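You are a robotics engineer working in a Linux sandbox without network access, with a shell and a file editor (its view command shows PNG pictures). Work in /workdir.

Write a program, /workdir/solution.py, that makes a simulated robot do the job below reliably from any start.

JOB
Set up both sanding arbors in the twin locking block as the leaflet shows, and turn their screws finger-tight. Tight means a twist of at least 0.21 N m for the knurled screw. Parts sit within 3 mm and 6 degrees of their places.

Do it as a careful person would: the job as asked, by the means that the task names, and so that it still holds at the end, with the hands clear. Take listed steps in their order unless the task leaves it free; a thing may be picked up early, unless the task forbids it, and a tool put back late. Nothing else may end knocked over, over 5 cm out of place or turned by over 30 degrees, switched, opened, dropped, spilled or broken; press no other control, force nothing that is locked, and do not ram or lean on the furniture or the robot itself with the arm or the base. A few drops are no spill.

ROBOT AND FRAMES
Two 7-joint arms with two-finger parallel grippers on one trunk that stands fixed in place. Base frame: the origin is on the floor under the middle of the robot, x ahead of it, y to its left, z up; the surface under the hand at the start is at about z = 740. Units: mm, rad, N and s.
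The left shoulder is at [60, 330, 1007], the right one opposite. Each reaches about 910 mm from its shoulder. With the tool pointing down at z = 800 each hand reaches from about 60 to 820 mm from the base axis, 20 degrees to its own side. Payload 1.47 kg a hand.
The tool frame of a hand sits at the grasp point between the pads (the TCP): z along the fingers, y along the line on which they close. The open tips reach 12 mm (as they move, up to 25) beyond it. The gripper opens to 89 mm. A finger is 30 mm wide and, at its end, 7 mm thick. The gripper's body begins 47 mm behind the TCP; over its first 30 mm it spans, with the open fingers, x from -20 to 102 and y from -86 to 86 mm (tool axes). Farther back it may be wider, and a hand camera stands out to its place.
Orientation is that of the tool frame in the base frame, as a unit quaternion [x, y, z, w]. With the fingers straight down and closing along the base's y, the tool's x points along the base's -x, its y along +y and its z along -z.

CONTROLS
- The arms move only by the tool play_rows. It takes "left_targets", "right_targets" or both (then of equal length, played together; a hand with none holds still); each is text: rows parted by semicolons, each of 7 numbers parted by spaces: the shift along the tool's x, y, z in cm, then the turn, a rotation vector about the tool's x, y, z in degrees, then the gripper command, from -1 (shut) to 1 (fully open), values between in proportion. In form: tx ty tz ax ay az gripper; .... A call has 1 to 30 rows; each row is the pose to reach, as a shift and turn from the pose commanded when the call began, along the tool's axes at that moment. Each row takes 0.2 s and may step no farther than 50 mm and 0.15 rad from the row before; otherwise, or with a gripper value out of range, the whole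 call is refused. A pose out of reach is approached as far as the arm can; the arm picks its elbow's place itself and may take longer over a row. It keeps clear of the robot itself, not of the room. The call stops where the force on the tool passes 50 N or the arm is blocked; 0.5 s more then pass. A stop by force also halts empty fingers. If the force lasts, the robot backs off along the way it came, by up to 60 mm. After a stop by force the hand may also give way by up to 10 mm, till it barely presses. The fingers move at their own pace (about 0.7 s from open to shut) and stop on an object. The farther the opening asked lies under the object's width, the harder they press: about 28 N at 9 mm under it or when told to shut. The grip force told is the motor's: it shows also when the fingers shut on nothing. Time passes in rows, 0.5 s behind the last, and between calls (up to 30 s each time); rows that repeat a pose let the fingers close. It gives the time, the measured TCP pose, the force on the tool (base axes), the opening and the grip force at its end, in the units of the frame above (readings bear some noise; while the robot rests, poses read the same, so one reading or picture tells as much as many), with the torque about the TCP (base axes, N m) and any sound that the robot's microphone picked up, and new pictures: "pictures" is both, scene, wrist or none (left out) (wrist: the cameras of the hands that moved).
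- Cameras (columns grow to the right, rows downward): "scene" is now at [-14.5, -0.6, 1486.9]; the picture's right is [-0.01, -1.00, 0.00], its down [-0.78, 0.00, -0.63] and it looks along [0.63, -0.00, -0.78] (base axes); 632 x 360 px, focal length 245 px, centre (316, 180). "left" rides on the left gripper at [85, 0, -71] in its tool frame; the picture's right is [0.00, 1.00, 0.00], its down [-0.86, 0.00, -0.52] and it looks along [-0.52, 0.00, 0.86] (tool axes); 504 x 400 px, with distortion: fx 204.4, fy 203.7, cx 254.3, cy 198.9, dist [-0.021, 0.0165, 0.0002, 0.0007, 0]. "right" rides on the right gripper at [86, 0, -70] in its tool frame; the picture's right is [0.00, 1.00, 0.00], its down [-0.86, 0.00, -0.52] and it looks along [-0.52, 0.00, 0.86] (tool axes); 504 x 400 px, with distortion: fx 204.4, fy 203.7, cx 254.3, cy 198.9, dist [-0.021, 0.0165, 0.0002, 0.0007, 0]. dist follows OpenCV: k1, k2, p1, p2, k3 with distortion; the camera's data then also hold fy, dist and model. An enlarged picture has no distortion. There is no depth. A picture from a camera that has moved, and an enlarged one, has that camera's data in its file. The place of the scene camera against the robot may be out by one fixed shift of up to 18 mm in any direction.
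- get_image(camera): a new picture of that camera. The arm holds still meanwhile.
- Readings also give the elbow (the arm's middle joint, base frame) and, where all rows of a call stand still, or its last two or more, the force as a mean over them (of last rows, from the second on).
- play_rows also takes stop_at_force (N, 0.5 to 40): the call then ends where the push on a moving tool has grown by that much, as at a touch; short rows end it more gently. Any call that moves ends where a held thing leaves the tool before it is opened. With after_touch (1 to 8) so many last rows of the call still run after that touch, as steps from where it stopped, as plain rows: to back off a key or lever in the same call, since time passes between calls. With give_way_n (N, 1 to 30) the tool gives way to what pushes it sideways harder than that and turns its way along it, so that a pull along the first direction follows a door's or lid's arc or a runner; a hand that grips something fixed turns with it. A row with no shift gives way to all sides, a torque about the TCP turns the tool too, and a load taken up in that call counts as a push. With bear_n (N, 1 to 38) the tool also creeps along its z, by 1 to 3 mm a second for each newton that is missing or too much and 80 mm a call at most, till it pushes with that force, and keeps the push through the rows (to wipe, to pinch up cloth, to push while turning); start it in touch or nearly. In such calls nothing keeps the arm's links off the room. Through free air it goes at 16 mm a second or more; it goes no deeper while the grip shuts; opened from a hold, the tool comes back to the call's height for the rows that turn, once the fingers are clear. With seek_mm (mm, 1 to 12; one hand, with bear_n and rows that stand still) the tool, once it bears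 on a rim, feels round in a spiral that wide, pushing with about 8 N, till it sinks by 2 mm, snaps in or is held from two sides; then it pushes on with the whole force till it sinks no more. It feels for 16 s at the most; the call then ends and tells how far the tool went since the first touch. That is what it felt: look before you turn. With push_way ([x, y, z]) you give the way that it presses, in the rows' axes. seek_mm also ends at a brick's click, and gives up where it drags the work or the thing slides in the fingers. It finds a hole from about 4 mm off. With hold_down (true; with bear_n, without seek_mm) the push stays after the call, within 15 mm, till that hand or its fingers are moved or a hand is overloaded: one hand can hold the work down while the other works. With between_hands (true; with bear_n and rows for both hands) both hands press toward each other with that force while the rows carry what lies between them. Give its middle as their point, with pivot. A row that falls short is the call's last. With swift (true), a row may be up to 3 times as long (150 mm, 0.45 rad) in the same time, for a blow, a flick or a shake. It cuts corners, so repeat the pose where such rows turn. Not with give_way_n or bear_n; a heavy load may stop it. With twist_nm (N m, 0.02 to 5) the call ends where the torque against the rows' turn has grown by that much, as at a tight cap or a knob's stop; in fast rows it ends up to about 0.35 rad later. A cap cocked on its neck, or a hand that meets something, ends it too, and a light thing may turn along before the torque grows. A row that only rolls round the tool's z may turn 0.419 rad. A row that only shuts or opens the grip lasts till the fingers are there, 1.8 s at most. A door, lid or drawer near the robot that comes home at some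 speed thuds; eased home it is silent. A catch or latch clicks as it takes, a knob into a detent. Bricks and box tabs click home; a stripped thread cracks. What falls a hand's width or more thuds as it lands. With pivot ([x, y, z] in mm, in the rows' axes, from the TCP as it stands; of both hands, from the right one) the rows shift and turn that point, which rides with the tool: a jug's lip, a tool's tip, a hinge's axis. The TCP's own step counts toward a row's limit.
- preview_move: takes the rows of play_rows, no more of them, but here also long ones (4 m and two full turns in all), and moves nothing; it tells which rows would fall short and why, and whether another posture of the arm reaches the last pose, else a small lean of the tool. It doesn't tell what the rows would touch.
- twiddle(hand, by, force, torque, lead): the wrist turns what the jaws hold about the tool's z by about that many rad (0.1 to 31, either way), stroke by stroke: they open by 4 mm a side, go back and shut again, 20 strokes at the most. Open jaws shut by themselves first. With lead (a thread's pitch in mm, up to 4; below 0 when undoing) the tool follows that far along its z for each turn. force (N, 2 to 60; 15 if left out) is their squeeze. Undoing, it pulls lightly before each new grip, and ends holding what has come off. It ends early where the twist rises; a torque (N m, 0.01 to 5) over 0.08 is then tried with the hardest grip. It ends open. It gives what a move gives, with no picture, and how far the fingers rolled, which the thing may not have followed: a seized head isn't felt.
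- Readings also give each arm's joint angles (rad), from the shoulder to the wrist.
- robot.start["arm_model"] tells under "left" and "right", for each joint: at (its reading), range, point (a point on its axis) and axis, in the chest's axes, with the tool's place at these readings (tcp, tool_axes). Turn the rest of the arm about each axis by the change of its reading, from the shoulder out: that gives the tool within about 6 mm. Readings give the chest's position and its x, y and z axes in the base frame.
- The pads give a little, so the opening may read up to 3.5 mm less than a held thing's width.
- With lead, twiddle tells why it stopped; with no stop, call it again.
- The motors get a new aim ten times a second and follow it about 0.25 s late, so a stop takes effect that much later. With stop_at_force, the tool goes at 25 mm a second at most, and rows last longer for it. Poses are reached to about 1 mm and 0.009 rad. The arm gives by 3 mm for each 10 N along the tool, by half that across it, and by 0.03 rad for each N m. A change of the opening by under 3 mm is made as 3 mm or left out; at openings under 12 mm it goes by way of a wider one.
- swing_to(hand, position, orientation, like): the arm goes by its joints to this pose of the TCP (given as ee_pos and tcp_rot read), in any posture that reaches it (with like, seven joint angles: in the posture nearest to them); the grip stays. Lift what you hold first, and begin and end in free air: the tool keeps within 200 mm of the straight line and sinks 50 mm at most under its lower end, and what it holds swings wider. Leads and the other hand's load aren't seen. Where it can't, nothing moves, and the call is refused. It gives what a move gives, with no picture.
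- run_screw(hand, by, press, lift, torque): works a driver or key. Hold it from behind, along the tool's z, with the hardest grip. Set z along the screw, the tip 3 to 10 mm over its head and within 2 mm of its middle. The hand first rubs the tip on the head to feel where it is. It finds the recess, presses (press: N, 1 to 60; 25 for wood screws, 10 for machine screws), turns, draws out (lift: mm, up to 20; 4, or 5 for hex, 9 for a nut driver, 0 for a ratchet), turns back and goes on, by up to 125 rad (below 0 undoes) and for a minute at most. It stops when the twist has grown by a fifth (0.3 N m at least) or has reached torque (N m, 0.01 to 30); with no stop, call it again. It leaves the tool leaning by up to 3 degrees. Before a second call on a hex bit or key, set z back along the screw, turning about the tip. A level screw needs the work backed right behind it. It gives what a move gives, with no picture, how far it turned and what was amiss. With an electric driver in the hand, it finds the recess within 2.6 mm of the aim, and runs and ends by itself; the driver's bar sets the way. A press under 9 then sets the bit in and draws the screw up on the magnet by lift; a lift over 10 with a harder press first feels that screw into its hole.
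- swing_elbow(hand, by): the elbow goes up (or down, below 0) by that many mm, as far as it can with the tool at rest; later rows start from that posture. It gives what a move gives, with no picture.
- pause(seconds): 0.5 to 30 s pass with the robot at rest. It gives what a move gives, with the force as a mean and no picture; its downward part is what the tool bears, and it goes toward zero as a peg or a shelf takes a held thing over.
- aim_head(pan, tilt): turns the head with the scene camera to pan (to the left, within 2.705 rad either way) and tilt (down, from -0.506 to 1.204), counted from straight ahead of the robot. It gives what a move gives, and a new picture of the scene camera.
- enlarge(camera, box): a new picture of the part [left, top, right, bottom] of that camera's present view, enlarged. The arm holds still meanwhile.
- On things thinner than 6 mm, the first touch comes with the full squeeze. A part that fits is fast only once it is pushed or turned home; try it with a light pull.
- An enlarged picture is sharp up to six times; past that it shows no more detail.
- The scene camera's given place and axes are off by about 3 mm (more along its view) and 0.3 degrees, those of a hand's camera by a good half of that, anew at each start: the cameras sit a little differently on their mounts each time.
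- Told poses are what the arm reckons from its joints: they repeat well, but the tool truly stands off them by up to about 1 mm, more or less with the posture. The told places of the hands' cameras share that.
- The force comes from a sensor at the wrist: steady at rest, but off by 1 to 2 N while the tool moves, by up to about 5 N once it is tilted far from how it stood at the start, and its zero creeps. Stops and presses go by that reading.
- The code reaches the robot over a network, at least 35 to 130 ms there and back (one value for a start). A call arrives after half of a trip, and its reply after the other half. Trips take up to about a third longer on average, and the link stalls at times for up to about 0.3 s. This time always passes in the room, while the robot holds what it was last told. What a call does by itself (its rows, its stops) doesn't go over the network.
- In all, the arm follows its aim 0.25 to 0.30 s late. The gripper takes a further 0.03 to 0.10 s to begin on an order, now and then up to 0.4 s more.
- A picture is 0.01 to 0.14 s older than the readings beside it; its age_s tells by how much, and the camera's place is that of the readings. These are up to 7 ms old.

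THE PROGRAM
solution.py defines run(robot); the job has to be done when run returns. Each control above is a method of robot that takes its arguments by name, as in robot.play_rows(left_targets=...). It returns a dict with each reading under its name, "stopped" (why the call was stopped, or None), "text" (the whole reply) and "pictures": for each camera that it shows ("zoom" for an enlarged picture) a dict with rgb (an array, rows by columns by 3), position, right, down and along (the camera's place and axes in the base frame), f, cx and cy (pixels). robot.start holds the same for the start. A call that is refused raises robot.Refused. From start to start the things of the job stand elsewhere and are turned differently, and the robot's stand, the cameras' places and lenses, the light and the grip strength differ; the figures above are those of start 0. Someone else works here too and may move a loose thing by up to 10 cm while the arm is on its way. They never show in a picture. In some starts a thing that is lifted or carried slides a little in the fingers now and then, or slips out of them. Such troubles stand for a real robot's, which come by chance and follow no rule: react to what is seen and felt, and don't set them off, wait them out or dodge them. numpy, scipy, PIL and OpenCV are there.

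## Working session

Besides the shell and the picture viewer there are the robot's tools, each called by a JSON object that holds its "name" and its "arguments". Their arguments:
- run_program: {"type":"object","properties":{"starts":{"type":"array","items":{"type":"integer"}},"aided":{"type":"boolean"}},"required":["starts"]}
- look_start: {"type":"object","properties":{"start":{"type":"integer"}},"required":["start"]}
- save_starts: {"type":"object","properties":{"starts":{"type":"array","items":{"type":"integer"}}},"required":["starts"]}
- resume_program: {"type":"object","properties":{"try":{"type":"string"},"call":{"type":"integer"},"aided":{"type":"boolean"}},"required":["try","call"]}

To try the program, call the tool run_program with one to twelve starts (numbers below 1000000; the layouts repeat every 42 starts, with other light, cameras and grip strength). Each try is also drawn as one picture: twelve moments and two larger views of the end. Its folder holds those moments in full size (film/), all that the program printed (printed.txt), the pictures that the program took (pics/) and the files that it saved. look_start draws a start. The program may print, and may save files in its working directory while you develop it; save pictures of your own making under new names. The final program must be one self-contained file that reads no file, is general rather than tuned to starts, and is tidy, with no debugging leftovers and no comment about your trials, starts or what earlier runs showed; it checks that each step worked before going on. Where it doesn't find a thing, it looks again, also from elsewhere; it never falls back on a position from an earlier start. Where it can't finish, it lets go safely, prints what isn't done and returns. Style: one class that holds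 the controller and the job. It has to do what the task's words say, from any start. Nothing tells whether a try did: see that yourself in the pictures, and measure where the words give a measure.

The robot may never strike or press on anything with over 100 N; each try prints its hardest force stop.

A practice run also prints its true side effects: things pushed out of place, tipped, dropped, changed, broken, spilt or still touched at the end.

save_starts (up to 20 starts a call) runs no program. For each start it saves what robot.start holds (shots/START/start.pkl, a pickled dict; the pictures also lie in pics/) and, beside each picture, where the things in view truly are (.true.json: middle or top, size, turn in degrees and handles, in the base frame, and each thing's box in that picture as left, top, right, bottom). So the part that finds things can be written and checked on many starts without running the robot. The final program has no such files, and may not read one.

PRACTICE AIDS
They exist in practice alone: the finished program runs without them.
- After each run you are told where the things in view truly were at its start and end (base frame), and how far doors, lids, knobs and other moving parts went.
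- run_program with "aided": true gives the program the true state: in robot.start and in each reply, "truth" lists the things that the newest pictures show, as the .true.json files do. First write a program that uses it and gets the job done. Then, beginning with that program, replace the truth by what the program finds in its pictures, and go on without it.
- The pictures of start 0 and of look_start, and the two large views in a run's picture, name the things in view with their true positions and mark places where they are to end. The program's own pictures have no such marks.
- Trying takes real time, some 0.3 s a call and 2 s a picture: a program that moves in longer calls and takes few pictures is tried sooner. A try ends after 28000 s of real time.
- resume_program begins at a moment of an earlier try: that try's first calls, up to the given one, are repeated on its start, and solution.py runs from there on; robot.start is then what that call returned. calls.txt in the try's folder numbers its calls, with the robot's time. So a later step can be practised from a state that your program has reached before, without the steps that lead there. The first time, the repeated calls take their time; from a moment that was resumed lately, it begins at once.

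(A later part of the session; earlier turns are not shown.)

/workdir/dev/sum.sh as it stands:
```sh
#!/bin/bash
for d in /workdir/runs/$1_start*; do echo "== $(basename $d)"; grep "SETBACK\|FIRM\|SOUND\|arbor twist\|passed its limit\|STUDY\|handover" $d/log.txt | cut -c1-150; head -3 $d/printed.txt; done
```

{"name": "run_program", "arguments": {"starts": [43,44,45,46,47,48,49,50,51,52,53,60]}}

```text
start 43: the program ran to its end; ended at 1368 s after 700 calls; force stops 0; side effects: none; picture: runs/024_start43/film.png
truly, at the start (base frame, mm): long arbor middle [485.0, 242.0, 835.0], turned -85.0 degrees; black distance ring middle [483.0, -79.0, 747.0], turned 95.0 degrees; guide bearing middle [441.0, 145.0, 746.0], turned 95.0 degrees; silver distance ring middle [423.0, -97.0, 744.0], turned 82.0 degrees; red sanding drum middle [422.0, -283.0, 750.0], turned 98.0 degrees; cup washer middle [512.0, 71.0, 745.0], turned 98.0 degrees; long arbor middle [575.0, 250.0, 835.0], turned -60.0 degrees; silver distance ring middle [559.0, 155.0, 744.0], turned 117.0 degrees; blue sanding drum middle [434.0, -170.0, 750.0], turned 72.0 degrees; silver distance ring middle [410.0, -31.0, 744.0], turned 102.0 degrees; green polishing drum middle [518.0, -312.0, 749.0], turned 117.0 degrees; cup washer middle [488.0, -20.0, 745.0], turned 109.0 degrees; knurled screw middle [629.0, -205.0, 764.0], turned 66.0 degrees; knurled screw middle [605.0, -259.0, 764.0], turned 66.0 degrees; arbor stand middle [530.0, 246.0, 780.0], turned -85.0 degrees; screw stand middle [617.0, -232.0, 753.0], turned -114.0 degrees
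truly, at the end (base frame, mm): long arbor middle [598.0, 49.0, 843.0], turned -92.0 degrees; black distance ring middle [598.0, 49.0, 877.0], turned 109.0 degrees; guide bearing middle [598.0, 49.0, 891.0], turned 46.0 degrees; silver distance ring middle [598.0, -83.0, 874.0], turned 126.0 degrees; red sanding drum middle [598.0, 49.0, 916.0], turned 109.0 degrees; cup washer middle [597.0, -83.0, 930.0], turned 77.0 degrees; long arbor middle [598.0, -82.0, 843.0], turned -92.0 degrees; silver distance ring middle [598.0, -83.0, 903.0], turned 36.0 degrees; blue sanding drum middle [598.0, -82.0, 889.0], turned 62.0 degrees; silver distance ring middle [598.0, 49.0, 901.0], turned 141.0 degrees; green polishing drum middle [598.0, -82.0, 917.0], turned 89.0 degrees; cup washer middle [598.0, 49.0, 930.0], turned 87.0 degrees; knurled screw middle [598.0, -82.0, 934.0], turned -32.0 degrees; knurled screw middle [598.0, 49.0, 934.0], turned 143.0 degrees; brown mailer left inner wall middle [348.0, -524.0, 741.0], turned to 0.0 degrees (shut 90.0, open 0.0); left sprung finger middle [537.0, 620.0, 849.0], turned to -0.0 degrees (shut 0.0, open 16.0)
truly, parts that move: left sprung finger turns from 0 (shut) to 16 (open) degrees: -0 at the start, -0 to -0 on the way, -0 at the end; brown mailer left inner wall turns from 90 (shut) to 0 (open) degrees: 0 at the start, 0 to 0 on the way, 0 at the end; brown mailer left wall top turns from 90 (shut) to 0 (open) degrees: 0 at the start, 0 to 0 on the way, 0 at the end; brown mailer left lid wing turns from 90 (shut) to 0 (open) degrees: 0 at the start, 0 to 0 on the way, 0 at the end

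start 44: the program ran to its end; ended at 1238 s after 626 calls; force stops 0; side effects: none; picture: runs/024_start44/film.png
truly, at the start (base frame, mm): long arbor middle [436.0, 242.0, 835.0], turned -84.0 degrees; black distance ring middle [510.0, -71.0, 747.0], turned 78.0 degrees; guide bearing middle [436.0, 104.0, 746.0], turned 105.0 degrees; silver distance ring middle [494.0, -143.0, 744.0], turned 96.0 degrees; red sanding drum middle [446.0, -325.0, 750.0], turned 118.0 degrees; cup washer middle [520.0, 127.0, 745.0], turned 126.0 degrees; long arbor middle [525.0, 252.0, 835.0], turned -59.0 degrees; silver distance ring middle [418.0, 22.0, 744.0], turned 118.0 degrees; blue sanding drum middle [428.0, -221.0, 750.0], turned 81.0 degrees; silver distance ring middle [419.0, -117.0, 744.0], turned 107.0 degrees; green polishing drum middle [545.0, -281.0, 749.0], turned 84.0 degrees; cup washer middle [485.0, 34.0, 745.0], turned 89.0 degrees; knurled screw middle [625.0, -253.0, 764.0], turned 88.0 degrees; knurled screw middle [623.0, -313.0, 764.0], turned 88.0 degrees; arbor stand middle [480.0, 247.0, 780.0], turned -84.0 degrees; screw stand middle [624.0, -283.0, 753.0], turned -92.0 degrees
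truly, at the end (base frame, mm): long arbor middle [598.0, 49.0, 843.0], turned -92.0 degrees; black distance ring middle [598.0, 49.0, 877.0], turned 88.0 degrees; guide bearing middle [598.0, 49.0, 891.0], turned 116.0 degrees; silver distance ring middle [598.0, -83.0, 903.0], turned 77.0 degrees; red sanding drum middle [598.0, 49.0, 916.0], turned 133.0 degrees; cup washer middle [598.0, -83.0, 930.0], turned 101.0 degrees; long arbor middle [598.0, -83.0, 843.0], turned -93.0 degrees; silver distance ring middle [598.0, 50.0, 901.0], turned 122.0 degrees; blue sanding drum middle [598.0, -83.0, 889.0], turned 72.0 degrees; silver distance ring middle [598.0, -83.0, 874.0], turned 89.0 degrees; green polishing drum middle [598.0, -84.0, 916.0], turned 79.0 degrees; cup washer middle [598.0, 49.0, 930.0], turned 68.0 degrees; knurled screw middle [598.0, -83.0, 934.0], turned -30.0 degrees; knurled screw middle [598.0, 49.0, 934.0], turned 22.0 degrees; arbor stand middle [480.0, 247.0, 780.0], turned -84.0 degrees; brown mailer left inner wall middle [348.0, -524.0, 741.0], turned to 0.0 degrees (shut 90.0, open 0.0)
truly, parts that move: brown mailer left inner wall turns from 90 (shut) to 0 (open) degrees: 0 at the start, 0 to 0 on the way, 0 at the end; brown mailer left wall top turns from 90 (shut) to 0 (open) degrees: 0 at the start, 0 to 0 on the way, 0 at the end; left sprung finger turns from 0 (shut) to 16 (open) degrees: -0 at the start, -0 to -0 on the way, -0 at the end; brown mailer left lid wing turns from 90 (shut) to 0 (open) degrees: 0 at the start, 0 to 0 on the way, 0 at the end

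start 45: the program ran to its end; ended at 1235 s after 585 calls; force stops 0; side effects: none; picture: runs/024_start45/film.png
truly, at the start (base frame, mm): long arbor middle [470.0, 241.0, 835.0], turned -91.0 degrees; black distance ring middle [500.0, -76.0, 747.0], turned 114.0 degrees; guide bearing middle [443.0, 109.0, 746.0], turned 103.0 degrees; silver distance ring middle [543.0, -190.0, 744.0], turned 95.0 degrees; red sanding drum middle [448.0, -292.0, 750.0], turned 88.0 degrees; cup washer middle [619.0, 155.0, 745.0], turned 110.0 degrees; long arbor middle [560.0, 239.0, 835.0], turned -66.0 degrees; silver distance ring middle [409.0, 30.0, 744.0], turned 105.0 degrees; blue sanding drum middle [424.0, -138.0, 750.0], turned 92.0 degrees; silver distance ring middle [402.0, -70.0, 744.0], turned 89.0 degrees; green polishing drum middle [541.0, -285.0, 749.0], turned 108.0 degrees; cup washer middle [498.0, 31.0, 745.0], turned 60.0 degrees; knurled screw middle [642.0, -198.0, 764.0], turned 79.0 degrees; knurled screw middle [630.0, -257.0, 764.0], turned 79.0 degrees; arbor stand middle [515.0, 240.0, 780.0], turned -91.0 degrees; screw stand middle [636.0, -227.0, 753.0], turned -101.0 degrees
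truly, at the end (base frame, mm): long arbor middle [598.0, 49.0, 843.0], turned -92.0 degrees; black distance ring middle [598.0, 49.0, 877.0], turned 125.0 degrees; guide bearing middle [598.0, 49.0, 891.0], turned 99.0 degrees; silver distance ring middle [598.0, -83.0, 903.0], turned 159.0 degrees; red sanding drum middle [598.0, 49.0, 916.0], turned 99.0 degrees; cup washer middle [598.0, -84.0, 930.0], turned 105.0 degrees; long arbor middle [598.0, -83.0, 843.0], turned -91.0 degrees; silver distance ring middle [598.0, 48.0, 901.0], turned 110.0 degrees; blue sanding drum middle [598.0, -83.0, 889.0], turned 80.0 degrees; silver distance ring middle [598.0, -83.0, 874.0], turned 133.0 degrees; green polishing drum middle [598.0, -83.0, 916.0], turned 109.0 degrees; cup washer middle [598.0, 49.0, 930.0], turned 18.0 degrees; knurled screw middle [598.0, -83.0, 934.0], turned -22.0 degrees; knurled screw middle [598.0, 49.0, 934.0], turned -21.0 degrees; brown mailer left inner wall middle [348.0, -524.0, 741.0], turned to 0.0 degrees (shut 90.0, open 0.0); left sprung finger middle [537.0, 620.0, 849.0], turned to -0.0 degrees (shut 0.0, open 16.0)
truly, parts that move: left sprung finger turns from 0 (shut) to 16 (open) degrees: -0 at the start, -0 to -0 on the way, -0 at the end; brown mailer left inner wall turns from 90 (shut) to 0 (open) degrees: 0 at the start, 0 to 0 on the way, 0 at the end

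start 46: the program ran to its end; ended at 1356 s after 673 calls; force stops 0; side effects: none; picture: runs/024_start46/film.png
truly, at the start (base frame, mm): long arbor middle [499.0, 245.0, 835.0], turned -78.0 degrees; black distance ring middle [491.0, -82.0, 747.0], turned 108.0 degrees; guide bearing middle [437.0, 145.0, 746.0], turned 87.0 degrees; silver distance ring middle [496.0, -158.0, 744.0], turned 68.0 degrees; red sanding drum middle [438.0, -320.0, 750.0], turned 59.0 degrees; cup washer middle [512.0, 106.0, 745.0], turned 57.0 degrees; long arbor middle [587.0, 263.0, 835.0], turned -53.0 degrees; silver distance ring middle [437.0, 37.0, 744.0], turned 62.0 degrees; blue sanding drum middle [424.0, -178.0, 750.0], turned 101.0 degrees; silver distance ring middle [418.0, -33.0, 744.0], turned 110.0 degrees; green polishing drum middle [571.0, -324.0, 749.0], turned 80.0 degrees; cup washer middle [498.0, -12.0, 745.0], turned 99.0 degrees; knurled screw middle [593.0, -189.0, 764.0], turned 90.0 degrees; knurled screw middle [593.0, -249.0, 764.0], turned 90.0 degrees; arbor stand middle [543.0, 254.0, 780.0], turned -78.0 degrees; screw stand middle [593.0, -219.0, 753.0], turned -90.0 degrees
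truly, at the end (base frame, mm): long arbor middle [598.0, -82.0, 843.0], turned -92.0 degrees; black distance ring middle [598.0, 49.0, 877.0], turned 107.0 degrees; guide bearing middle [598.0, 49.0, 891.0], turned 71.0 degrees; silver distance ring middle [597.0, -82.0, 874.0], turned 55.0 degrees; red sanding drum middle [598.0, 49.0, 916.0], turned 44.0 degrees; cup washer middle [598.0, 48.0, 930.0], turned 36.0 degrees; long arbor middle [598.0, 49.0, 843.0], turned -92.0 degrees; silver distance ring middle [598.0, 48.0, 901.0], turned 59.0 degrees; blue sanding drum middle [598.0, -82.0, 889.0], turned 91.0 degrees; silver distance ring middle [597.0, -82.0, 903.0], turned 52.0 degrees; green polishing drum middle [597.0, -82.0, 916.0], turned 131.0 degrees; cup washer middle [598.0, -82.0, 930.0], turned 65.0 degrees; knurled screw middle [598.0, -82.0, 934.0], turned -167.0 degrees; knurled screw middle [598.0, 49.0, 934.0], turned 35.0 degrees; brown mailer left inner wall middle [348.0, -524.0, 741.0], turned to 0.0 degrees (shut 90.0, open 0.0); left sprung finger middle [537.0, 620.0, 849.0], turned to -0.0 degrees (shut 0.0, open 16.0)
truly, parts that move: left sprung finger turns from 0 (shut) to 16 (open) degrees: -0 at the start, -0 to -0 on the way, -0 at the end; brown mailer left inner wall turns from 90 (shut) to 0 (open) degrees: 0 at the start, 0 to 0 on the way, 0 at the end; brown mailer left wall top turns from 90 (shut) to 0 (open) degrees: 0 at the start, 0 to 0 on the way, 0 at the end; brown mailer left lid wing turns from 90 (shut) to 0 (open) degrees: 0 at the start, 0 to 0 on the way, 0 at the end

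start 47: the program ran to its end; ended at 1075 s after 543 calls; force stops 0; side effects: none; picture: runs/024_start47/film.png
truly, at the start (base frame, mm): long arbor middle [441.0, 265.0, 835.0], turned -77.0 degrees; black distance ring middle [499.0, -58.0, 747.0], turned 68.0 degrees; guide bearing middle [521.0, 169.0, 746.0], turned 106.0 degrees; silver distance ring middle [438.0, -115.0, 744.0], turned 83.0 degrees; red sanding drum middle [433.0, -316.0, 750.0], turned 86.0 degrees; cup washer middle [510.0, 89.0, 745.0], turned 87.0 degrees; long arbor middle [528.0, 285.0, 835.0], turned -52.0 degrees; silver distance ring middle [425.0, 22.0, 744.0], turned 87.0 degrees; blue sanding drum middle [434.0, -190.0, 750.0], turned 91.0 degrees; silver distance ring middle [410.0, -57.0, 744.0], turned 76.0 degrees; green polishing drum middle [522.0, -217.0, 749.0], turned 120.0 degrees; cup washer middle [482.0, 0.0, 745.0], turned 81.0 degrees; knurled screw middle [631.0, -266.0, 764.0], turned 108.0 degrees; knurled screw middle [649.0, -323.0, 764.0], turned 108.0 degrees; arbor stand middle [484.0, 275.0, 780.0], turned -77.0 degrees; scrap tray middle [518.0, 473.0, 755.0], turned -90.0 degrees
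truly, at the end (base frame, mm): long arbor middle [598.0, 49.0, 843.0], turned -92.0 degrees; black distance ring middle [599.0, 49.0, 877.0], turned 111.0 degrees; guide bearing middle [599.0, 49.0, 891.0], turned 30.0 degrees; silver distance ring middle [598.0, -83.0, 903.0], turned 65.0 degrees; red sanding drum middle [599.0, 49.0, 916.0], turned 108.0 degrees; cup washer middle [598.0, -83.0, 930.0], turned 62.0 degrees; long arbor middle [598.0, -83.0, 843.0], turned -92.0 degrees; silver distance ring middle [598.0, 49.0, 901.0], turned 95.0 degrees; blue sanding drum middle [598.0, -83.0, 889.0], turned 84.0 degrees; silver distance ring middle [598.0, -83.0, 874.0], turned 54.0 degrees; green polishing drum middle [598.0, -83.0, 916.0], turned 113.0 degrees; cup washer middle [599.0, 49.0, 930.0], turned 83.0 degrees; knurled screw middle [598.0, -83.0, 934.0], turned -6.0 degrees; knurled screw middle [598.0, 49.0, 934.0], turned 27.0 degrees; arbor stand middle [484.0, 275.0, 780.0], turned -77.0 degrees; brown mailer left inner wall middle [348.0, -524.0, 741.0], turned to 0.0 degrees (shut 90.0, open 0.0)
truly, parts that move: left sprung finger turns from 0 (shut) to 16 (open) degrees: -0 at the start, -0 to -0 on the way, -0 at the end; brown mailer left inner wall turns from 90 (shut) to 0 (open) degrees: 0 at the start, 0 to 0 on the way, 0 at the end; brown mailer left wall top turns from 90 (shut) to 0 (open) degrees: 0 at the start, 0 to 0 on the way, 0 at the end; brown mailer left lid wing turns from 90 (shut) to 0 (open) degrees: 0 at the start, 0 to 0 on the way, 0 at the end

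start 48: the program ran to its end; ended at 1208 s after 595 calls; force stops 0; side effects: none; picture: runs/024_start48/film.png
truly, at the start (base frame, mm): long arbor middle [480.0, 250.0, 835.0], turned -63.0 degrees; black distance ring middle [489.0, -64.0, 747.0], turned 87.0 degrees; guide bearing middle [426.0, 148.0, 746.0], turned 85.0 degrees; silver distance ring middle [494.0, -136.0, 744.0], turned 75.0 degrees; red sanding drum middle [508.0, -342.0, 750.0], turned 89.0 degrees; cup washer middle [490.0, 78.0, 745.0], turned 117.0 degrees; long arbor middle [560.0, 290.0, 835.0], turned -38.0 degrees; silver distance ring middle [418.0, 36.0, 744.0], turned 107.0 degrees; blue sanding drum middle [432.0, -209.0, 750.0], turned 71.0 degrees; silver distance ring middle [428.0, -79.0, 744.0], turned 76.0 degrees; green polishing drum middle [527.0, -235.0, 749.0], turned 96.0 degrees; cup washer middle [509.0, -7.0, 745.0], turned 92.0 degrees; knurled screw middle [614.0, -211.0, 764.0], turned 94.0 degrees; knurled screw middle [618.0, -271.0, 764.0], turned 94.0 degrees; arbor stand middle [520.0, 270.0, 780.0], turned -63.0 degrees; scrap tray middle [518.0, 473.0, 755.0], turned -90.0 degrees
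truly, at the end (base frame, mm): long arbor middle [598.0, -83.0, 843.0], turned -92.0 degrees; black distance ring middle [598.0, 48.0, 877.0], turned 87.0 degrees; guide bearing middle [598.0, 48.0, 891.0], turned 74.0 degrees; silver distance ring middle [598.0, -83.0, 903.0], turned 65.0 degrees; red sanding drum middle [598.0, 48.0, 916.0], turned 104.0 degrees; cup washer middle [598.0, 48.0, 930.0], turned 99.0 degrees; long arbor middle [598.0, 48.0, 843.0], turned -92.0 degrees; silver distance ring middle [598.0, 48.0, 901.0], turned 107.0 degrees; blue sanding drum middle [597.0, -83.0, 889.0], turned 39.0 degrees; silver distance ring middle [598.0, -83.0, 874.0], turned 57.0 degrees; green polishing drum middle [598.0, -83.0, 916.0], turned 96.0 degrees; cup washer middle [598.0, -82.0, 930.0], turned 78.0 degrees; knurled screw middle [598.0, 48.0, 934.0], turned -22.0 degrees; knurled screw middle [598.0, -83.0, 934.0], turned -29.0 degrees; brown mailer left inner wall middle [348.0, -524.0, 741.0], turned to 0.0 degrees (shut 90.0, open 0.0); left sprung finger middle [537.0, 620.0, 849.0], turned to -0.0 degrees (shut 0.0, open 16.0)
truly, parts that move: left sprung finger turns from 0 (shut) to 16 (open) degrees: -0 at the start, -0 to -0 on the way, -0 at the end; brown mailer left inner wall turns from 90 (shut) to 0 (open) degrees: 0 at the start, 0 to 0 on the way, 0 at the end; brown mailer left wall top turns from 90 (shut) to 0 (open) degrees: 0 at the start, 0 to 0 on the way, 0 at the end

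start 49: the program ran to its end; ended at 1173 s after 575 calls; force stops 0; side effects: none; picture: runs/024_start49/film.png
truly, at the start (base frame, mm): long arbor middle [495.0, 251.0, 835.0], turned -63.0 degrees; black distance ring middle [499.0, -53.0, 747.0], turned 119.0 degrees; guide bearing middle [444.0, 126.0, 746.0], turned 66.0 degrees; silver distance ring middle [534.0, -204.0, 744.0], turned 103.0 degrees; red sanding drum middle [423.0, -319.0, 750.0], turned 97.0 degrees; cup washer middle [530.0, 159.0, 745.0], turned 102.0 degrees; long arbor middle [575.0, 292.0, 835.0], turned -38.0 degrees; silver distance ring middle [420.0, 15.0, 744.0], turned 80.0 degrees; blue sanding drum middle [448.0, -217.0, 750.0], turned 81.0 degrees; silver distance ring middle [476.0, -115.0, 744.0], turned 78.0 degrees; green polishing drum middle [521.0, -315.0, 749.0], turned 85.0 degrees; cup washer middle [486.0, 23.0, 745.0], turned 89.0 degrees; knurled screw middle [613.0, -228.0, 764.0], turned 107.0 degrees; knurled screw middle [630.0, -285.0, 764.0], turned 107.0 degrees; arbor stand middle [535.0, 272.0, 780.0], turned -63.0 degrees; scrap tray middle [518.0, 473.0, 755.0], turned -90.0 degrees
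truly, at the end (base frame, mm): long arbor middle [598.0, -83.0, 843.0], turned -92.0 degrees; black distance ring middle [599.0, 49.0, 877.0], turned 144.0 degrees; guide bearing middle [598.0, 50.0, 891.0], turned 57.0 degrees; silver distance ring middle [598.0, -84.0, 903.0], turned 99.0 degrees; red sanding drum middle [598.0, 49.0, 916.0], turned 111.0 degrees; cup washer middle [598.0, -83.0, 930.0], turned -7.0 degrees; long arbor middle [598.0, 49.0, 843.0], turned -92.0 degrees; silver distance ring middle [598.0, 49.0, 901.0], turned 86.0 degrees; blue sanding drum middle [598.0, -83.0, 889.0], turned 79.0 degrees; silver distance ring middle [598.0, -83.0, 874.0], turned 69.0 degrees; green polishing drum middle [598.0, -83.0, 916.0], turned 91.0 degrees; cup washer middle [598.0, 49.0, 930.0], turned 78.0 degrees; knurled screw middle [598.0, -83.0, 934.0], turned -24.0 degrees; knurled screw middle [598.0, 49.0, 934.0], turned 23.0 degrees; brown mailer left inner wall middle [348.0, -524.0, 741.0], turned to 0.0 degrees (shut 90.0, open 0.0); left sprung finger middle [537.0, 620.0, 849.0], turned to -0.0 degrees (shut 0.0, open 16.0)
truly, parts that move: left sprung finger turns from 0 (shut) to 16 (open) degrees: -0 at the start, -0 to -0 on the way, -0 at the end; brown mailer left inner wall turns from 90 (shut) to 0 (open) degrees: 0 at the start, 0 to 0 on the way, 0 at the end; brown mailer left wall top turns from 90 (shut) to 0 (open) degrees: 0 at the start, 0 to 0 on the way, 0 at the end

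start 50: the program ran to its end; ended at 1148 s after 567 calls; force stops 0; side effects: none; picture: runs/024_start50/film.png
truly, at the start (base frame, mm): long arbor middle [511.0, 310.0, 835.0], turned -110.0 degrees; black distance ring middle [498.0, -58.0, 747.0], turned 78.0 degrees; guide bearing middle [441.0, 130.0, 746.0], turned 114.0 degrees; silver distance ring middle [506.0, -120.0, 744.0], turned 94.0 degrees; red sanding drum middle [423.0, -299.0, 750.0], turned 100.0 degrees; cup washer middle [554.0, 156.0, 745.0], turned 94.0 degrees; long arbor middle [596.0, 279.0, 835.0], turned -85.0 degrees; silver distance ring middle [437.0, 49.0, 744.0], turned 93.0 degrees; blue sanding drum middle [431.0, -168.0, 750.0], turned 119.0 degrees; silver distance ring middle [417.0, -21.0, 744.0], turned 93.0 degrees; green polishing drum middle [546.0, -215.0, 749.0], turned 99.0 degrees; cup washer middle [508.0, 10.0, 745.0], turned 124.0 degrees; knurled screw middle [642.0, -198.0, 764.0], turned 76.0 degrees; knurled screw middle [628.0, -256.0, 764.0], turned 76.0 degrees; arbor stand middle [554.0, 294.0, 780.0], turned -110.0 degrees; screw stand middle [635.0, -227.0, 753.0], turned -104.0 degrees
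truly, at the end (base frame, mm): long arbor middle [598.0, 49.0, 843.0], turned -92.0 degrees; black distance ring middle [598.0, 49.0, 877.0], turned 85.0 degrees; guide bearing middle [598.0, 49.0, 891.0], turned 113.0 degrees; silver distance ring middle [598.0, -83.0, 903.0], turned 69.0 degrees; red sanding drum middle [598.0, 49.0, 916.0], turned 114.0 degrees; cup washer middle [598.0, 49.0, 930.0], turned 3.0 degrees; long arbor middle [598.0, -83.0, 843.0], turned -92.0 degrees; silver distance ring middle [598.0, 49.0, 901.0], turned 96.0 degrees; blue sanding drum middle [598.0, -83.0, 889.0], turned 91.0 degrees; silver distance ring middle [598.0, -83.0, 874.0], turned 61.0 degrees; green polishing drum middle [598.0, -83.0, 916.0], turned 83.0 degrees; cup washer middle [598.0, -83.0, 930.0], turned 89.0 degrees; knurled screw middle [598.0, -83.0, 934.0], turned -31.0 degrees; knurled screw middle [598.0, 49.0, 934.0], turned -13.0 degrees; brown mailer left inner wall middle [348.0, -524.0, 741.0], turned to 0.0 degrees (shut 90.0, open 0.0); left sprung finger middle [537.0, 620.0, 849.0], turned to -0.0 degrees (shut 0.0, open 16.0)
truly, parts that move: left sprung finger turns from 0 (shut) to 16 (open) degrees: -0 at the start, -0 to -0 on the way, -0 at the end; brown mailer left inner wall turns from 90 (shut) to 0 (open) degrees: 0 at the start, 0 to 0 on the way, 0 at the end; brown mailer left wall top turns from 90 (shut) to 0 (open) degrees: 0 at the start, 0 to 0 on the way, 0 at the end

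start 51: the program ran to its end; ended at 268 s after 154 calls; force stops 0; side effects: none; picture: runs/024_start51/film.png
truly, at the start (base frame, mm): long arbor middle [501.0, 274.0, 835.0], turned -104.0 degrees; black distance ring middle [489.0, -82.0, 747.0], turned 102.0 degrees; guide bearing middle [447.0, 148.0, 746.0], turned 105.0 degrees; silver distance ring middle [571.0, -198.0, 744.0], turned 95.0 degrees; red sanding drum middle [420.0, -300.0, 750.0], turned 82.0 degrees; cup washer middle [518.0, 110.0, 745.0], turned 87.0 degrees; long arbor middle [588.0, 252.0, 835.0], turned -79.0 degrees; silver distance ring middle [450.0, 48.0, 744.0], turned 95.0 degrees; blue sanding drum middle [443.0, -210.0, 750.0], turned 77.0 degrees; silver distance ring middle [404.0, -63.0, 744.0], turned 93.0 degrees; green polishing drum middle [540.0, -318.0, 749.0], turned 106.0 degrees; cup washer middle [485.0, -17.0, 745.0], turned 76.0 degrees; knurled screw middle [702.0, -276.0, 764.0], turned 84.0 degrees; knurled screw middle [696.0, -336.0, 764.0], turned 84.0 degrees; arbor stand middle [544.0, 263.0, 780.0], turned -104.0 degrees; screw stand middle [699.0, -306.0, 753.0], turned -96.0 degrees
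truly, at the end (base frame, mm): long arbor middle [598.0, -83.0, 843.0], turned -94.0 degrees; black distance ring middle [489.0, -82.0, 747.0], turned 102.0 degrees; guide bearing middle [447.0, 148.0, 746.0], turned 105.0 degrees; silver distance ring middle [571.0, -198.0, 744.0], turned 95.0 degrees; red sanding drum middle [420.0, -300.0, 750.0], turned 82.0 degrees; cup washer middle [518.0, 110.0, 745.0], turned 87.0 degrees; long arbor middle [638.0, 377.0, 763.0], turned -5.0 degrees; silver distance ring middle [450.0, 48.0, 744.0], turned 95.0 degrees; blue sanding drum middle [443.0, -210.0, 750.0], turned 77.0 degrees; silver distance ring middle [404.0, -63.0, 744.0], turned 93.0 degrees; green polishing drum middle [540.0, -318.0, 749.0], turned 106.0 degrees; cup washer middle [485.0, -17.0, 745.0], turned 76.0 degrees; knurled screw middle [702.0, -276.0, 764.0], turned 84.0 degrees; knurled screw middle [696.0, -336.0, 764.0], turned 84.0 degrees; brown mailer left inner wall middle [348.0, -524.0, 741.0], turned to 0.0 degrees (shut 90.0, open 0.0); left sprung finger middle [537.0, 620.0, 849.0], turned to -0.0 degrees (shut 0.0, open 16.0)
truly, parts that move: left sprung finger turns from 0 (shut) to 16 (open) degrees: -0 at the start, -0 to -0 on the way, -0 at the end; brown mailer left inner wall turns from 90 (shut) to 0 (open) degrees: 0 at the start, 0 to 0 on the way, 0 at the end; brown mailer left wall top turns from 90 (shut) to 0 (open) degrees: 0 at the start, 0 to 0 on the way, 0 at the end
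Stopped: no arbor is to be seen. Not done: arbor on A, black ring on A, bearing on A, silver ring on B, blue drum on B, silver ring on A, red drum on A, silver ring on B, green drum on B, washer on A, washer on B, screw on A, screw on B

start 52: the program ran to its end; ended at 1236 s after 567 calls; force stops 0; side effects: none; picture: runs/024_start52/film.png
truly, at the start (base frame, mm): long arbor middle [565.0, 288.0, 835.0], turned -85.0 degrees; black distance ring middle [493.0, -75.0, 747.0], turned 73.0 degrees; guide bearing middle [443.0, 107.0, 746.0], turned 66.0 degrees; silver distance ring middle [499.0, -134.0, 744.0], turned 94.0 degrees; red sanding drum middle [443.0, -295.0, 750.0], turned 79.0 degrees; cup washer middle [547.0, 165.0, 745.0], turned 103.0 degrees; long arbor middle [655.0, 297.0, 835.0], turned -60.0 degrees; silver distance ring middle [435.0, 13.0, 744.0], turned 86.0 degrees; blue sanding drum middle [420.0, -192.0, 750.0], turned 99.0 degrees; silver distance ring middle [412.0, -101.0, 744.0], turned 79.0 degrees; green polishing drum middle [527.0, -222.0, 749.0], turned 78.0 degrees; cup washer middle [508.0, 29.0, 745.0], turned 122.0 degrees; knurled screw middle [636.0, -253.0, 764.0], turned 74.0 degrees; knurled screw middle [619.0, -311.0, 764.0], turned 74.0 degrees; arbor stand middle [610.0, 293.0, 780.0], turned -85.0 degrees; screw stand middle [628.0, -282.0, 753.0], turned -106.0 degrees
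truly, at the end (base frame, mm): long arbor middle [598.0, -83.0, 843.0], turned -92.0 degrees; black distance ring middle [598.0, 49.0, 877.0], turned 78.0 degrees; guide bearing middle [598.0, 49.0, 891.0], turned 75.0 degrees; silver distance ring middle [598.0, -82.0, 903.0], turned 82.0 degrees; red sanding drum middle [598.0, 49.0, 916.0], turned 88.0 degrees; cup washer middle [598.0, 49.0, 930.0], turned 35.0 degrees; long arbor middle [598.0, 49.0, 843.0], turned -91.0 degrees; silver distance ring middle [598.0, 49.0, 901.0], turned 86.0 degrees; blue sanding drum middle [598.0, -82.0, 889.0], turned 79.0 degrees; silver distance ring middle [598.0, -83.0, 874.0], turned 64.0 degrees; green polishing drum middle [598.0, -82.0, 916.0], turned 74.0 degrees; cup washer middle [598.0, -82.0, 930.0], turned 105.0 degrees; knurled screw middle [598.0, -83.0, 934.0], turned -57.0 degrees; knurled screw middle [598.0, 49.0, 934.0], turned 36.0 degrees; brown mailer left inner wall middle [348.0, -524.0, 741.0], turned to 0.0 degrees (shut 90.0, open 0.0); left sprung finger middle [537.0, 620.0, 849.0], turned to -0.0 degrees (shut 0.0, open 16.0)
truly, parts that move: left sprung finger turns from 0 (shut) to 16 (open) degrees: -0 at the start, -0 to -0 on the way, -0 at the end; brown mailer left inner wall turns from 90 (shut) to 0 (open) degrees: 0 at the start, 0 to 0 on the way, 0 at the end; brown mailer left wall top turns from 90 (shut) to 0 (open) degrees: 0 at the start, 0 to 0 on the way, 0 at the end; brown mailer left lid wing turns from 90 (shut) to 0 (open) degrees: 0 at the start, 0 to 0 on the way, 0 at the end

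start 53: the program ran to its end; ended at 1234 s after 598 calls; force stops 0; side effects: none; picture: runs/024_start53/film.png
truly, at the start (base frame, mm): long arbor middle [487.0, 287.0, 835.0], turned -128.0 degrees; black distance ring middle [502.0, -42.0, 747.0], turned 95.0 degrees; guide bearing middle [449.0, 120.0, 746.0], turned 86.0 degrees; silver distance ring middle [500.0, -148.0, 744.0], turned 75.0 degrees; red sanding drum middle [428.0, -317.0, 750.0], turned 75.0 degrees; cup washer middle [510.0, 84.0, 745.0], turned 99.0 degrees; long arbor middle [558.0, 232.0, 835.0], turned -103.0 degrees; silver distance ring middle [432.0, 43.0, 744.0], turned 75.0 degrees; blue sanding drum middle [412.0, -170.0, 750.0], turned 92.0 degrees; silver distance ring middle [418.0, -51.0, 744.0], turned 90.0 degrees; green polishing drum middle [544.0, -302.0, 749.0], turned 112.0 degrees; cup washer middle [509.0, 18.0, 745.0], turned 76.0 degrees; knurled screw middle [640.0, -198.0, 764.0], turned 125.0 degrees; knurled screw middle [674.0, -247.0, 764.0], turned 125.0 degrees; arbor stand middle [523.0, 259.0, 780.0], turned -128.0 degrees
truly, at the end (base frame, mm): long arbor middle [598.0, 49.0, 843.0], turned -92.0 degrees; black distance ring middle [598.0, 49.0, 877.0], turned 113.0 degrees; guide bearing middle [598.0, 49.0, 891.0], turned 92.0 degrees; silver distance ring middle [598.0, -83.0, 903.0], turned 69.0 degrees; red sanding drum middle [598.0, 49.0, 916.0], turned 85.0 degrees; cup washer middle [598.0, -83.0, 930.0], turned 76.0 degrees; long arbor middle [598.0, -83.0, 843.0], turned -92.0 degrees; silver distance ring middle [598.0, 49.0, 901.0], turned 72.0 degrees; blue sanding drum middle [598.0, -84.0, 889.0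], turned 69.0 degrees; silver distance ring middle [598.0, -84.0, 874.0], turned 68.0 degrees; green polishing drum middle [598.0, -83.0, 916.0], turned 112.0 degrees; cup washer middle [598.0, 49.0, 930.0], turned 22.0 degrees; knurled screw middle [598.0, 49.0, 934.0], turned 24.0 degrees; knurled screw middle [598.0, -83.0, 934.0], turned -61.0 degrees; brown mailer left inner wall middle [348.0, -524.0, 741.0], turned to 0.0 degrees (shut 90.0, open 0.0); left sprung finger middle [537.0, 620.0, 849.0], turned to -0.0 degrees (shut 0.0, open 16.0)
truly, parts that move: left sprung finger turns from 0 (shut) to 16 (open) degrees: -0 at the start, -0 to -0 on the way, -0 at the end; brown mailer left inner wall turns from 90 (shut) to 0 (open) degrees: 0 at the start, 0 to 0 on the way, 0 at the end; brown mailer left wall top turns from 90 (shut) to 0 (open) degrees: 0 at the start, 0 to 0 on the way, 0 at the end

start 60: the program ran to its end; ended at 1179 s after 564 calls; force stops 0; side effects: none; picture: runs/024_start60/film.png
truly, at the start (base frame, mm): long arbor middle [498.0, 213.0, 835.0], turned -81.0 degrees; black distance ring middle [569.0, -138.0, 747.0], turned 88.0 degrees; guide bearing middle [495.0, 86.0, 746.0], turned 112.0 degrees; silver distance ring middle [499.0, -167.0, 744.0], turned 103.0 degrees; red sanding drum middle [524.0, -389.0, 750.0], turned 90.0 degrees; cup washer middle [605.0, 106.0, 745.0], turned 89.0 degrees; long arbor middle [587.0, 228.0, 835.0], turned -56.0 degrees; silver distance ring middle [467.0, -11.0, 744.0], turned 117.0 degrees; blue sanding drum middle [482.0, -245.0, 750.0], turned 103.0 degrees; silver distance ring middle [558.0, 4.0, 744.0], turned 76.0 degrees; green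 polishing drum middle [588.0, -263.0, 749.0], turned 99.0 degrees; cup washer middle [553.0, -67.0, 745.0], turned 124.0 degrees; knurled screw middle [711.0, -278.0, 764.0], turned 94.0 degrees; knurled screw middle [714.0, -338.0, 764.0], turned 94.0 degrees; arbor stand middle [542.0, 220.0, 780.0], turned -81.0 degrees
truly, at the end (base frame, mm): long arbor middle [648.0, -2.0, 843.0], turned -92.0 degrees; black distance ring middle [648.0, -2.0, 877.0], turned 89.0 degrees; guide bearing middle [648.0, -2.0, 891.0], turned 115.0 degrees; silver distance ring middle [648.0, -134.0, 874.0], turned 110.0 degrees; red sanding drum middle [648.0, -2.0, 916.0], turned 109.0 degrees; cup washer middle [648.0, -133.0, 930.0], turned 168.0 degrees; long arbor middle [648.0, -134.0, 843.0], turned -92.0 degrees; silver distance ring middle [648.0, -2.0, 901.0], turned 119.0 degrees; blue sanding drum middle [648.0, -134.0, 889.0], turned 100.0 degrees; silver distance ring middle [648.0, -134.0, 903.0], turned 65.0 degrees; green polishing drum middle [648.0, -133.0, 916.0], turned 88.0 degrees; cup washer middle [648.0, -2.0, 930.0], turned 111.0 degrees; knurled screw middle [648.0, -134.0, 934.0], turned -30.0 degrees; knurled screw middle [648.0, -2.0, 934.0], turned 40.0 degrees; left sprung finger middle [587.0, 570.0, 849.0], turned to -0.0 degrees (shut 0.0, open 16.0); brown mailer left inner wall middle [398.0, -574.0, 741.0], turned to 0.0 degrees (shut 90.0, open 0.0)
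truly, parts that move: left sprung finger turns from 0 (shut) to 16 (open) degrees: -0 at the start, -0 to -0 on the way, -0 at the end; right sprung finger turns from 0 (shut) to 16 (open) degrees: -0 at the start, -0 to -0 on the way, -0 at the end; brown mailer left inner wall turns from 90 (shut) to 0 (open) degrees: 0 at the start, 0 to 0 on the way, 0 at the end
```

```bash
cd /workdir; dev/sum.sh 024; awk '/STEP A arbor/{f=1} f' runs/024_start51/log.txt | cut -c1-230 | head -50
```

```text
== 024_start43
[285] SETBACK Missing('the fingers did not close on it')
[415] SOUND heard: thud
[428] SETBACK Astray('the silver ring is not on the spindle')
[766] SETBACK Astray('the screw is not in the arbor')
[804] STUDY 3 {'kind': 'upturned screw', 'top': array([ 586.02, -297.61,  777.  ]), 'score': 0.8072931485519447, 'head': array([ 586.02, -297.61,  746
[850] handover miss [ 0.39 -0.46  0.04]
[1085] FIRM [0.11, 0.24, 0.31, 0.35, 0.42, 0.36, 0.27, 0.2, 0.32, 0.23]
[1113] FIRM [0.35, 0.31, 0.22, 0.33, 0.31, 0.23, 0.4, 0.3, 0.19, 0.43]
[1338] FIRM [0.2, 0.23, 0.26, 0.21, 0.26, 0.31, 0.38, 0.39, 0.28, 0.22]
[1362] FIRM [0.34, 0.3, 0.22, 0.48, 0.37, 0.19, 0.45]
== 024_start44
[98] arbor twist 0 8.33
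[100] arbor twist 6 7.73
[102] arbor twist -6 6.53
[106] arbor twist 14 1.03
[140] arbor twist 0 8.4
[142] arbor twist 6 8.3
[145] arbor twist -6 1.0
[593] SETBACK Astray('the washer is not on the spindle')
[950] FIRM [0.24, 0.27, 0.31, 0.31, 0.31, 0.29, 0.19, 0.23, 0.34, 0.23]
[979] FIRM [0.21, 0.4, 0.2, 0.28, 0.24, 0.2, 0.34, 0.29, 0.11, 0.33]
[1203] FIRM [0.16, 0.2, 0.26, 0.26, 0.32, 0.3, 0.3, 0.52, 0.32, 0.21]
[1231] FIRM [0.37, 0.28, 0.11, 0.31, 0.33, 0.28, 0.41, 0.25, 0.54]
== 024_start45
[101] arbor twist 0 7.78
[103] arbor twist 6 7.68
[105] arbor twist -6 7.38
[108] arbor twist 14 7.68
[112] arbor twist -14 6.58
[116] arbor twist 25 7.18
[120] arbor twist -25 0.48
[940] FIRM [0.29, 0.28, 0.31, 0.22, 0.24, 0.37, 0.3, 0.27, 0.21, 0.39]
[972] FIRM [0.29, 0.18, 0.34, 0.26, 0.24, 0.3, 0.26, 0.32, 0.18, 0.21]
[1198] FIRM [0.18, 0.21, 0.29, 0.26, 0.39, 0.25, 0.26, 0.16, 0.29, 0.39]
[1228] FIRM [0.23, 0.15, 0.25, 0.24, 0.23, 0.32, 0.25, 0.26, 0.34, 0.2]
== 024_start46
[96] arbor twist 0 6.83
[98] arbor twist 6 6.93
[100] arbor twist -6 7.33
[103] arbor twist 14 7.93
[106] arbor twist -14 0.93
[265] SETBACK Astray('the bearing is not on the spindle')
[354] SETBACK Missing('the fingers did not close on it')
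[579] SOUND heard: thud
[593] SETBACK Astray('the silver ring is not on the spindle')
[1056] FIRM [0.34, 0.56, 0.27, 0.19, 0.32, 0.27, 0.15, 0.35, 0.25, 0.23]
[1084] FIRM [0.29, 0.26, 0.34, 0.31, 0.2, 0.38, 0.28, 0.17, 0.43, 0.24]
[1327] FIRM [0.29, 0.32, 0.3, 0.24, 0.21, 0.32, 0.37, 0.25, 0.21, 0.31]
[1350] FIRM [0.28, 0.21, 0.47, 0.26, 0.36, 0.41]
== 024_start47
[828] FIRM [0.3, 0.41, 0.35, 0.35, 0.35, 0.4, 0.41]
[1049] FIRM [0.21, 0.17, 0.2, 0.23, 0.24, 0.28, 0.29, 0.33, 0.34, 0.27]
[1070] FIRM [0.24, 0.54, 0.31, 0.27, 0.41]
== 024_start48
[181] SETBACK Missing('the black ring is no longer there')
[913] FIRM [0.24, 0.31, 0.36, 0.42, 0.32, 0.19, 0.29, 0.38, 0.23, 0.33]
[945] FIRM [0.3, 0.21, 0.39, 0.2, 0.17, 0.39, 0.3, 0.25, 0.44, 0.29]
[1173] FIRM [0.18, 0.2, 0.24, 0.24, 0.32, 0.28, 0.29, 0.48, 0.18, 0.16]
[1201] FIRM [0.38, 0.3, 0.21, 0.54, 0.28, 0.33, 0.4, 0.24, 0.54]
== 024_start49
[872] FIRM [0.22, 0.26, 0.32, 0.44, 0.36, 0.3, 0.24, 0.22, 0.32, 0.28]
[904] FIRM [0.34, 0.3, 0.18, 0.31, 0.3, 0.17, 0.42, 0.36, 0.18, 0.38]
[1137] FIRM [0.25, 0.26, 0.25, 0.31, 0.39, 0.29, 0.2, 0.3, 0.22, 0.18]
[1166] FIRM [0.33, 0.29, 0.22, 0.38, 0.21, 0.5, 0.3, 0.21, 0.35, 0.23]
== 024_start50
[868] FIRM [0.35, 0.26, 0.18, 0.35, 0.34, 0.41, 0.29, 0.24, 0.26, 0.32]
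[898] FIRM [0.21, 0.44, 0.3, 0.22, 0.38, 0.24, 0.16, 0.39, 0.23, 0.29]
[1122] FIRM [0.2, 0.2, 0.22, 0.2, 0.26, 0.3, 0.31, 0.34, 0.28, 0.11]
[1142] FIRM [0.36, 0.43, 0.25, 0.47]
== 024_start51
[94] arbor twist 0 90.0
[96] arbor twist 6 90.1
[99] arbor twist -6 89.9
[102] arbor twist 14 89.7
[105] arbor twist -14 80.4
[109] arbor twist 25 74.6
[113] arbor twist -25 70.5
[113] SETBACK Setback('the arbor does not go into its socket')
[140] SOUND heard: thud
[184] arbor twist 0 7.85
[186] arbor twist 6 7.75
[189] arbor twist -6 0.25
Stopped: no arbor is to be seen. Not done: arbor on A, black ring on A, bearing on A, silver ring on B, blue drum on B, silver ring on A, red drum on A, silver ring on B, green drum on B, washer on A, washer on B, screw on A, screw on B
== 024_start52
[948] FIRM [0.28, 0.28, 0.31, 0.39, 0.18, 0.23, 0.21, 0.34, 0.23, 0.2]
[979] FIRM [0.3, 0.21, 0.33, 0.18, 0.18, 0.37, 0.26, 0.18, 0.32, 0.15]
[1229] FIRM [0.26, 0.26, 0.27, 0.31, 0.39, 0.37, 0.44, 0.16, 0.45]
== 024_start53
[97] arbor twist 0 0.35
[531] SETBACK Missing('the green drum is no longer there')
[929] FIRM [0.18, 0.23, 0.25, 0.26, 0.36, 0.36, 0.4, 0.34, 0.31, 0.23]
[960] FIRM [0.34, 0.27, 0.15, 0.36, 0.29, 0.13, 0.41, 0.28, 0.19, 0.35]
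[1203] FIRM [0.25, 0.22, 0.4, 0.19, 0.26, 0.32, 0.37, 0.36, 0.32, 0.26]
[1228] FIRM [0.27, 0.29, 0.25, 0.49, 0.34, 0.25, 0.43]
== 024_start60
[84] arbor twist 0 0.6
[885] FIRM [0.14, 0.33, 0.24, 0.26, 0.28, 0.35, 0.35, 0.21, 0.15, 0.3]
[915] FIRM [0.23, 0.2, 0.3, 0.22, 0.31, 0.29, 0.17, 0.34, 0.26, 0.09]
[1148] FIRM [0.21, 0.17, 0.26, 0.37, 0.35, 0.28, 0.23, 0.33, 0.26, 0.22]
[1173] FIRM [0.51, 0.33, 0.23, 0.36, 0.23, 0.48]
[194] === STEP A arbor
[196]   . l [598.2, -82.6, 1010.8] yaw 78 F [0.3, 0.4, 0.2] Tz -0.01 w 50.4 0.0 j [0.4, 0.7, 0.3, 0.9, -0.0, 1.4, -1.1]   
[200]   . l [519.6, 200.3, 1099.8] yaw 4 F [0.4, 0.1, 0.4] Tz 0.0 w 88.8 0.0 j [-0.1, 0.0, 0.4, 1.7, -0.0, 1.5, -2.8]   
[201]   . l [519.8, 199.9, 1100.1] yaw 4 F [0.4, 0.0, 0.3] Tz -0.01 w 88.8 0.1 j [-0.1, 0.0, 0.4, 1.7, -0.0, 1.5, -2.8]   
[201]   . pic 20 left
[205]   . r [519.6, -201.0, 1100.5] yaw -4 F [-0.2, 0.1, 0.2] Tz 0.01 w 88.8 0.1 j [0.4, 0.0, -0.2, 1.7, -0.0, 1.5, -2.8]   
[205]   . r [519.6, -200.9, 1100.5] yaw -4 F [-0.3, 0.1, 0.1] Tz 0.0 w 88.8 0.1 j [0.4, 0.0, -0.2, 1.7, -0.0, 1.5, -2.8]   
[205]   . pic 21 right
[205] stock [('bearing', [448.0, 147.0], 0.99), ('silver ring', [451.0, 47.0], 0.99), ('washer', [519.0, 110.0], 0.99), ('washer', [486.0, -18.0], 0.99)]
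[205] stock [('red drum', [424.0, -298.0], 0.99), ('blue drum', [447.0, -210.0], 0.99), ('green drum', [543.0, -317.0], 0.98), ('silver ring', [408.0, -64.0], 0.99), ('silver ring', [454.0, 46.0], 0.99), ('washer', [488.0, -18.0],
[211]   . r [360.3, -401.0, 1078.5] yaw -33 F [0.0, -0.1, 0.1] Tz 0.01 w 88.8 0.0 j [0.2, -0.6, -0.3, 2.2, -0.2, 1.5, -2.6]   
[213]   . l [454.4, 59.5, 1100.1] yaw -14 F [0.3, 0.4, 0.2] Tz 0.0 w 88.8 0.0 j [0.1, 0.0, 0.5, 1.7, -0.0, 1.5, -2.8]   
[214]   . l [454.5, 59.9, 1100.1] yaw -14 F [0.5, 0.4, 0.2] Tz 0.0 w 88.8 0.0 j [0.1, 0.0, 0.5, 1.7, -0.0, 1.5, -2.8]   
[214]   . pic 22 left
[217]   . l [360.5, 400.9, 1079.4] yaw 33 F [0.4, 0.2, 0.3] Tz -0.01 w 88.8 0.1 j [-0.3, -0.6, 0.0, 2.2, 0.0, 1.5, -2.8]   
[220]   . r [454.4, -59.3, 1100.5] yaw 14 F [-0.1, -0.2, 0.2] Tz 0.01 w 88.8 0.0 j [0.6, 0.0, 0.0, 1.6, 0.0, 1.5, -2.8]   
[222]   . r [454.1, -59.2, 1099.0] yaw 15 F [-0.1, 0.0, -0.1] Tz 0.0 w 88.8 0.0 j [0.6, 0.0, 0.0, 1.7, 0.0, 1.5, -2.8]   
[222]   . pic 23 right
[222] stock [('bearing', [448.0, 148.0], 0.99), ('blue drum', [444.0, -212.0], 0.99), ('silver ring', [405.0, -64.0], 0.99), ('silver ring', [451.0, 47.0], 0.99), ('washer', [486.0, -18.0], 0.99), ('washer', [519.0, 110.0], 0.98),
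[222] stock [('red drum', [423.0, -297.0], 0.99), ('blue drum', [446.0, -208.0], 0.99), ('bearing', [450.0, 148.0], 0.97), ('green drum', [542.0, -314.0], 0.96), ('silver ring', [454.0, 48.0], 0.99), ('silver ring', [408.0, -62.0]
[228]   . r [359.7, -400.3, 1079.8] yaw -33 F [0.2, 0.1, 0.0] Tz 0.02 w 88.8 0.0 j [0.2, -0.6, -0.3, 2.2, -0.2, 1.5, -2.6]   
[230]   . l [596.0, 299.7, 1099.2] yaw 17 F [0.2, 0.4, 0.7] Tz 0.01 w 88.8 0.1 j [-0.1, 0.2, 0.2, 1.4, -0.0, 1.5, -2.8]   
[231]   . l [595.3, 300.6, 1100.2] yaw 17 F [0.6, 0.3, 0.6] Tz 0.0 w 88.8 0.0 j [-0.1, 0.2, 0.2, 1.4, -0.0, 1.5, -2.8]   
[231]   . pic 24 left
[234]   . r [595.3, -299.4, 1099.5] yaw -17 F [-0.3, -0.1, 0.3] Tz 0.02 w 88.8 0.1 j [0.3, 0.2, -0.3, 1.4, 0.1, 1.5, -2.8]   
[235]   . r [595.2, -299.4, 1099.7] yaw -17 F [-0.2, 0.0, -0.1] Tz 0.01 w 88.8 0.1 j [0.3, 0.2, -0.3, 1.4, 0.1, 1.5, -2.8]   
[235]   . pic 25 right
[235] stock [('washer', [519.0, 109.0], 0.99)]
[235] stock [('green drum', [544.0, -318.0], 0.99), ('silver ring', [574.0, -199.0], 0.99), ('silver ring', [423.0, -301.0], 0.98), ('silver ring', [446.0, -210.0], 0.89), ('black ring', [494.0, -84.0], 0.8), ('screw', [698.0, -33
[241]   . r [360.0, -399.4, 1078.7] yaw -33 F [0.1, 0.0, 0.2] Tz 0.01 w 88.8 0.0 j [0.2, -0.6, -0.3, 2.2, -0.2, 1.5, -2.6]   
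[243]   . l [594.6, 99.5, 1099.5] yaw -3 F [0.5, 0.3, 0.6] Tz 0.0 w 88.8 0.0 j [0.2, 0.4, 0.3, 1.1, -0.1, 1.6, -2.7]   
[244]   . l [594.6, 99.9, 1099.4] yaw -3 F [0.5, 0.5, 0.5] Tz 0.0 w 88.8 0.1 j [0.2, 0.4, 0.3, 1.1, -0.1, 1.6, -2.7]   
[244]   . pic 26 left
[247]   . l [359.9, 400.6, 1079.6] yaw 33 F [0.5, 0.3, 0.3] Tz 0.0 w 88.8 0.1 j [-0.2, -0.6, -0.0, 2.2, 0.0, 1.5, -2.8]   
[251]   . r [595.6, -100.2, 1100.3] yaw 3 F [-0.4, -0.4, -0.3] Tz 0.0 w 88.8 0.1 j [0.5, 0.4, -0.1, 1.1, 0.0, 1.6, -2.8]   
[251]   . r [595.5, -99.8, 1100.6] yaw 3 F [-0.3, -0.1, -0.1] Tz 0.02 w 88.8 0.1 j [0.5, 0.4, -0.1, 1.1, 0.0, 1.6, -2.8]   
[251]   . pic 27 right
[251] stock [('bearing', [447.0, 148.0], 0.99), ('silver ring', [450.0, 47.0], 0.99), ('washer', [518.0, 110.0], 0.99), ('washer', [485.0, -18.0], 0.99), ('black ring', [490.0, -82.0], 0.85)]
[251] stock [('green drum', [544.0, -315.0], 0.99), ('blue drum', [448.0, -209.0], 0.99), ('silver ring', [454.0, 47.0], 0.99), ('washer', [489.0, -17.0], 0.99), ('silver ring', [574.0, -197.0], 0.99), ('washer', [522.0, 109.0], 0
[256]   . l [445.4, 330.4, 1100.2] yaw 20 F [0.4, 0.4, 0.8] Tz 0.0 w 88.8 0.1 j [-0.1, -0.3, 0.1, 2.0, 0.0, 1.5, -2.8]   
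[257]   . l [445.2, 330.4, 1099.9] yaw 20 F [0.5, 0.3, 0.4] Tz 0.0 w 88.8 0.2 j [-0.1, -0.3, 0.1, 2.0, 0.0, 1.5, -2.8]   
[257]   . pic 28 left
[260]   . r [444.6, -329.9, 1099.7] yaw -20 F [-0.2, 0.0, 0.1] Tz 0.01 w 88.8 0.0 j [0.3, -0.3, -0.2, 2.0, -0.1, 1.5, -2.7]   
[261]   . r [444.4, -329.6, 1099.4] yaw -20 F [-0.3, 0.1, -0.1] Tz 0.01 w 88.8 0.0 j [0.3, -0.3, -0.2, 2.0, -0.1, 1.5, -2.7]   
[261]   . pic 29 right
[261] stock [('bearing', [448.0, 147.0], 0.99), ('washer', [520.0, 108.0], 0.96)]
[261] stock [('blue drum', [446.0, -212.0], 0.99), ('red drum', [424.0, -300.0], 0.99), ('green drum', [543.0, -319.0], 0.98), ('silver ring', [408.0, -65.0], 0.99), ('silver ring', [573.0, -200.0], 0.98), ('black ring', [492.0, -
[265]   . l [359.7, 399.9, 1079.1] yaw 33 F [0.6, 0.4, 0.2] Tz 0.0 w 88.8 0.0 j [-0.2, -0.6, 0.0, 2.2, 0.0, 1.5, -2.8]   
[267]   . r [359.7, -399.9, 1079.0] yaw -33 F [-0.1, 0.1, -0.1] Tz 0.01 w 88.8 0.0 j [0.2, -0.6, -0.3, 2.2, -0.2, 1.5, -2.6]   
```

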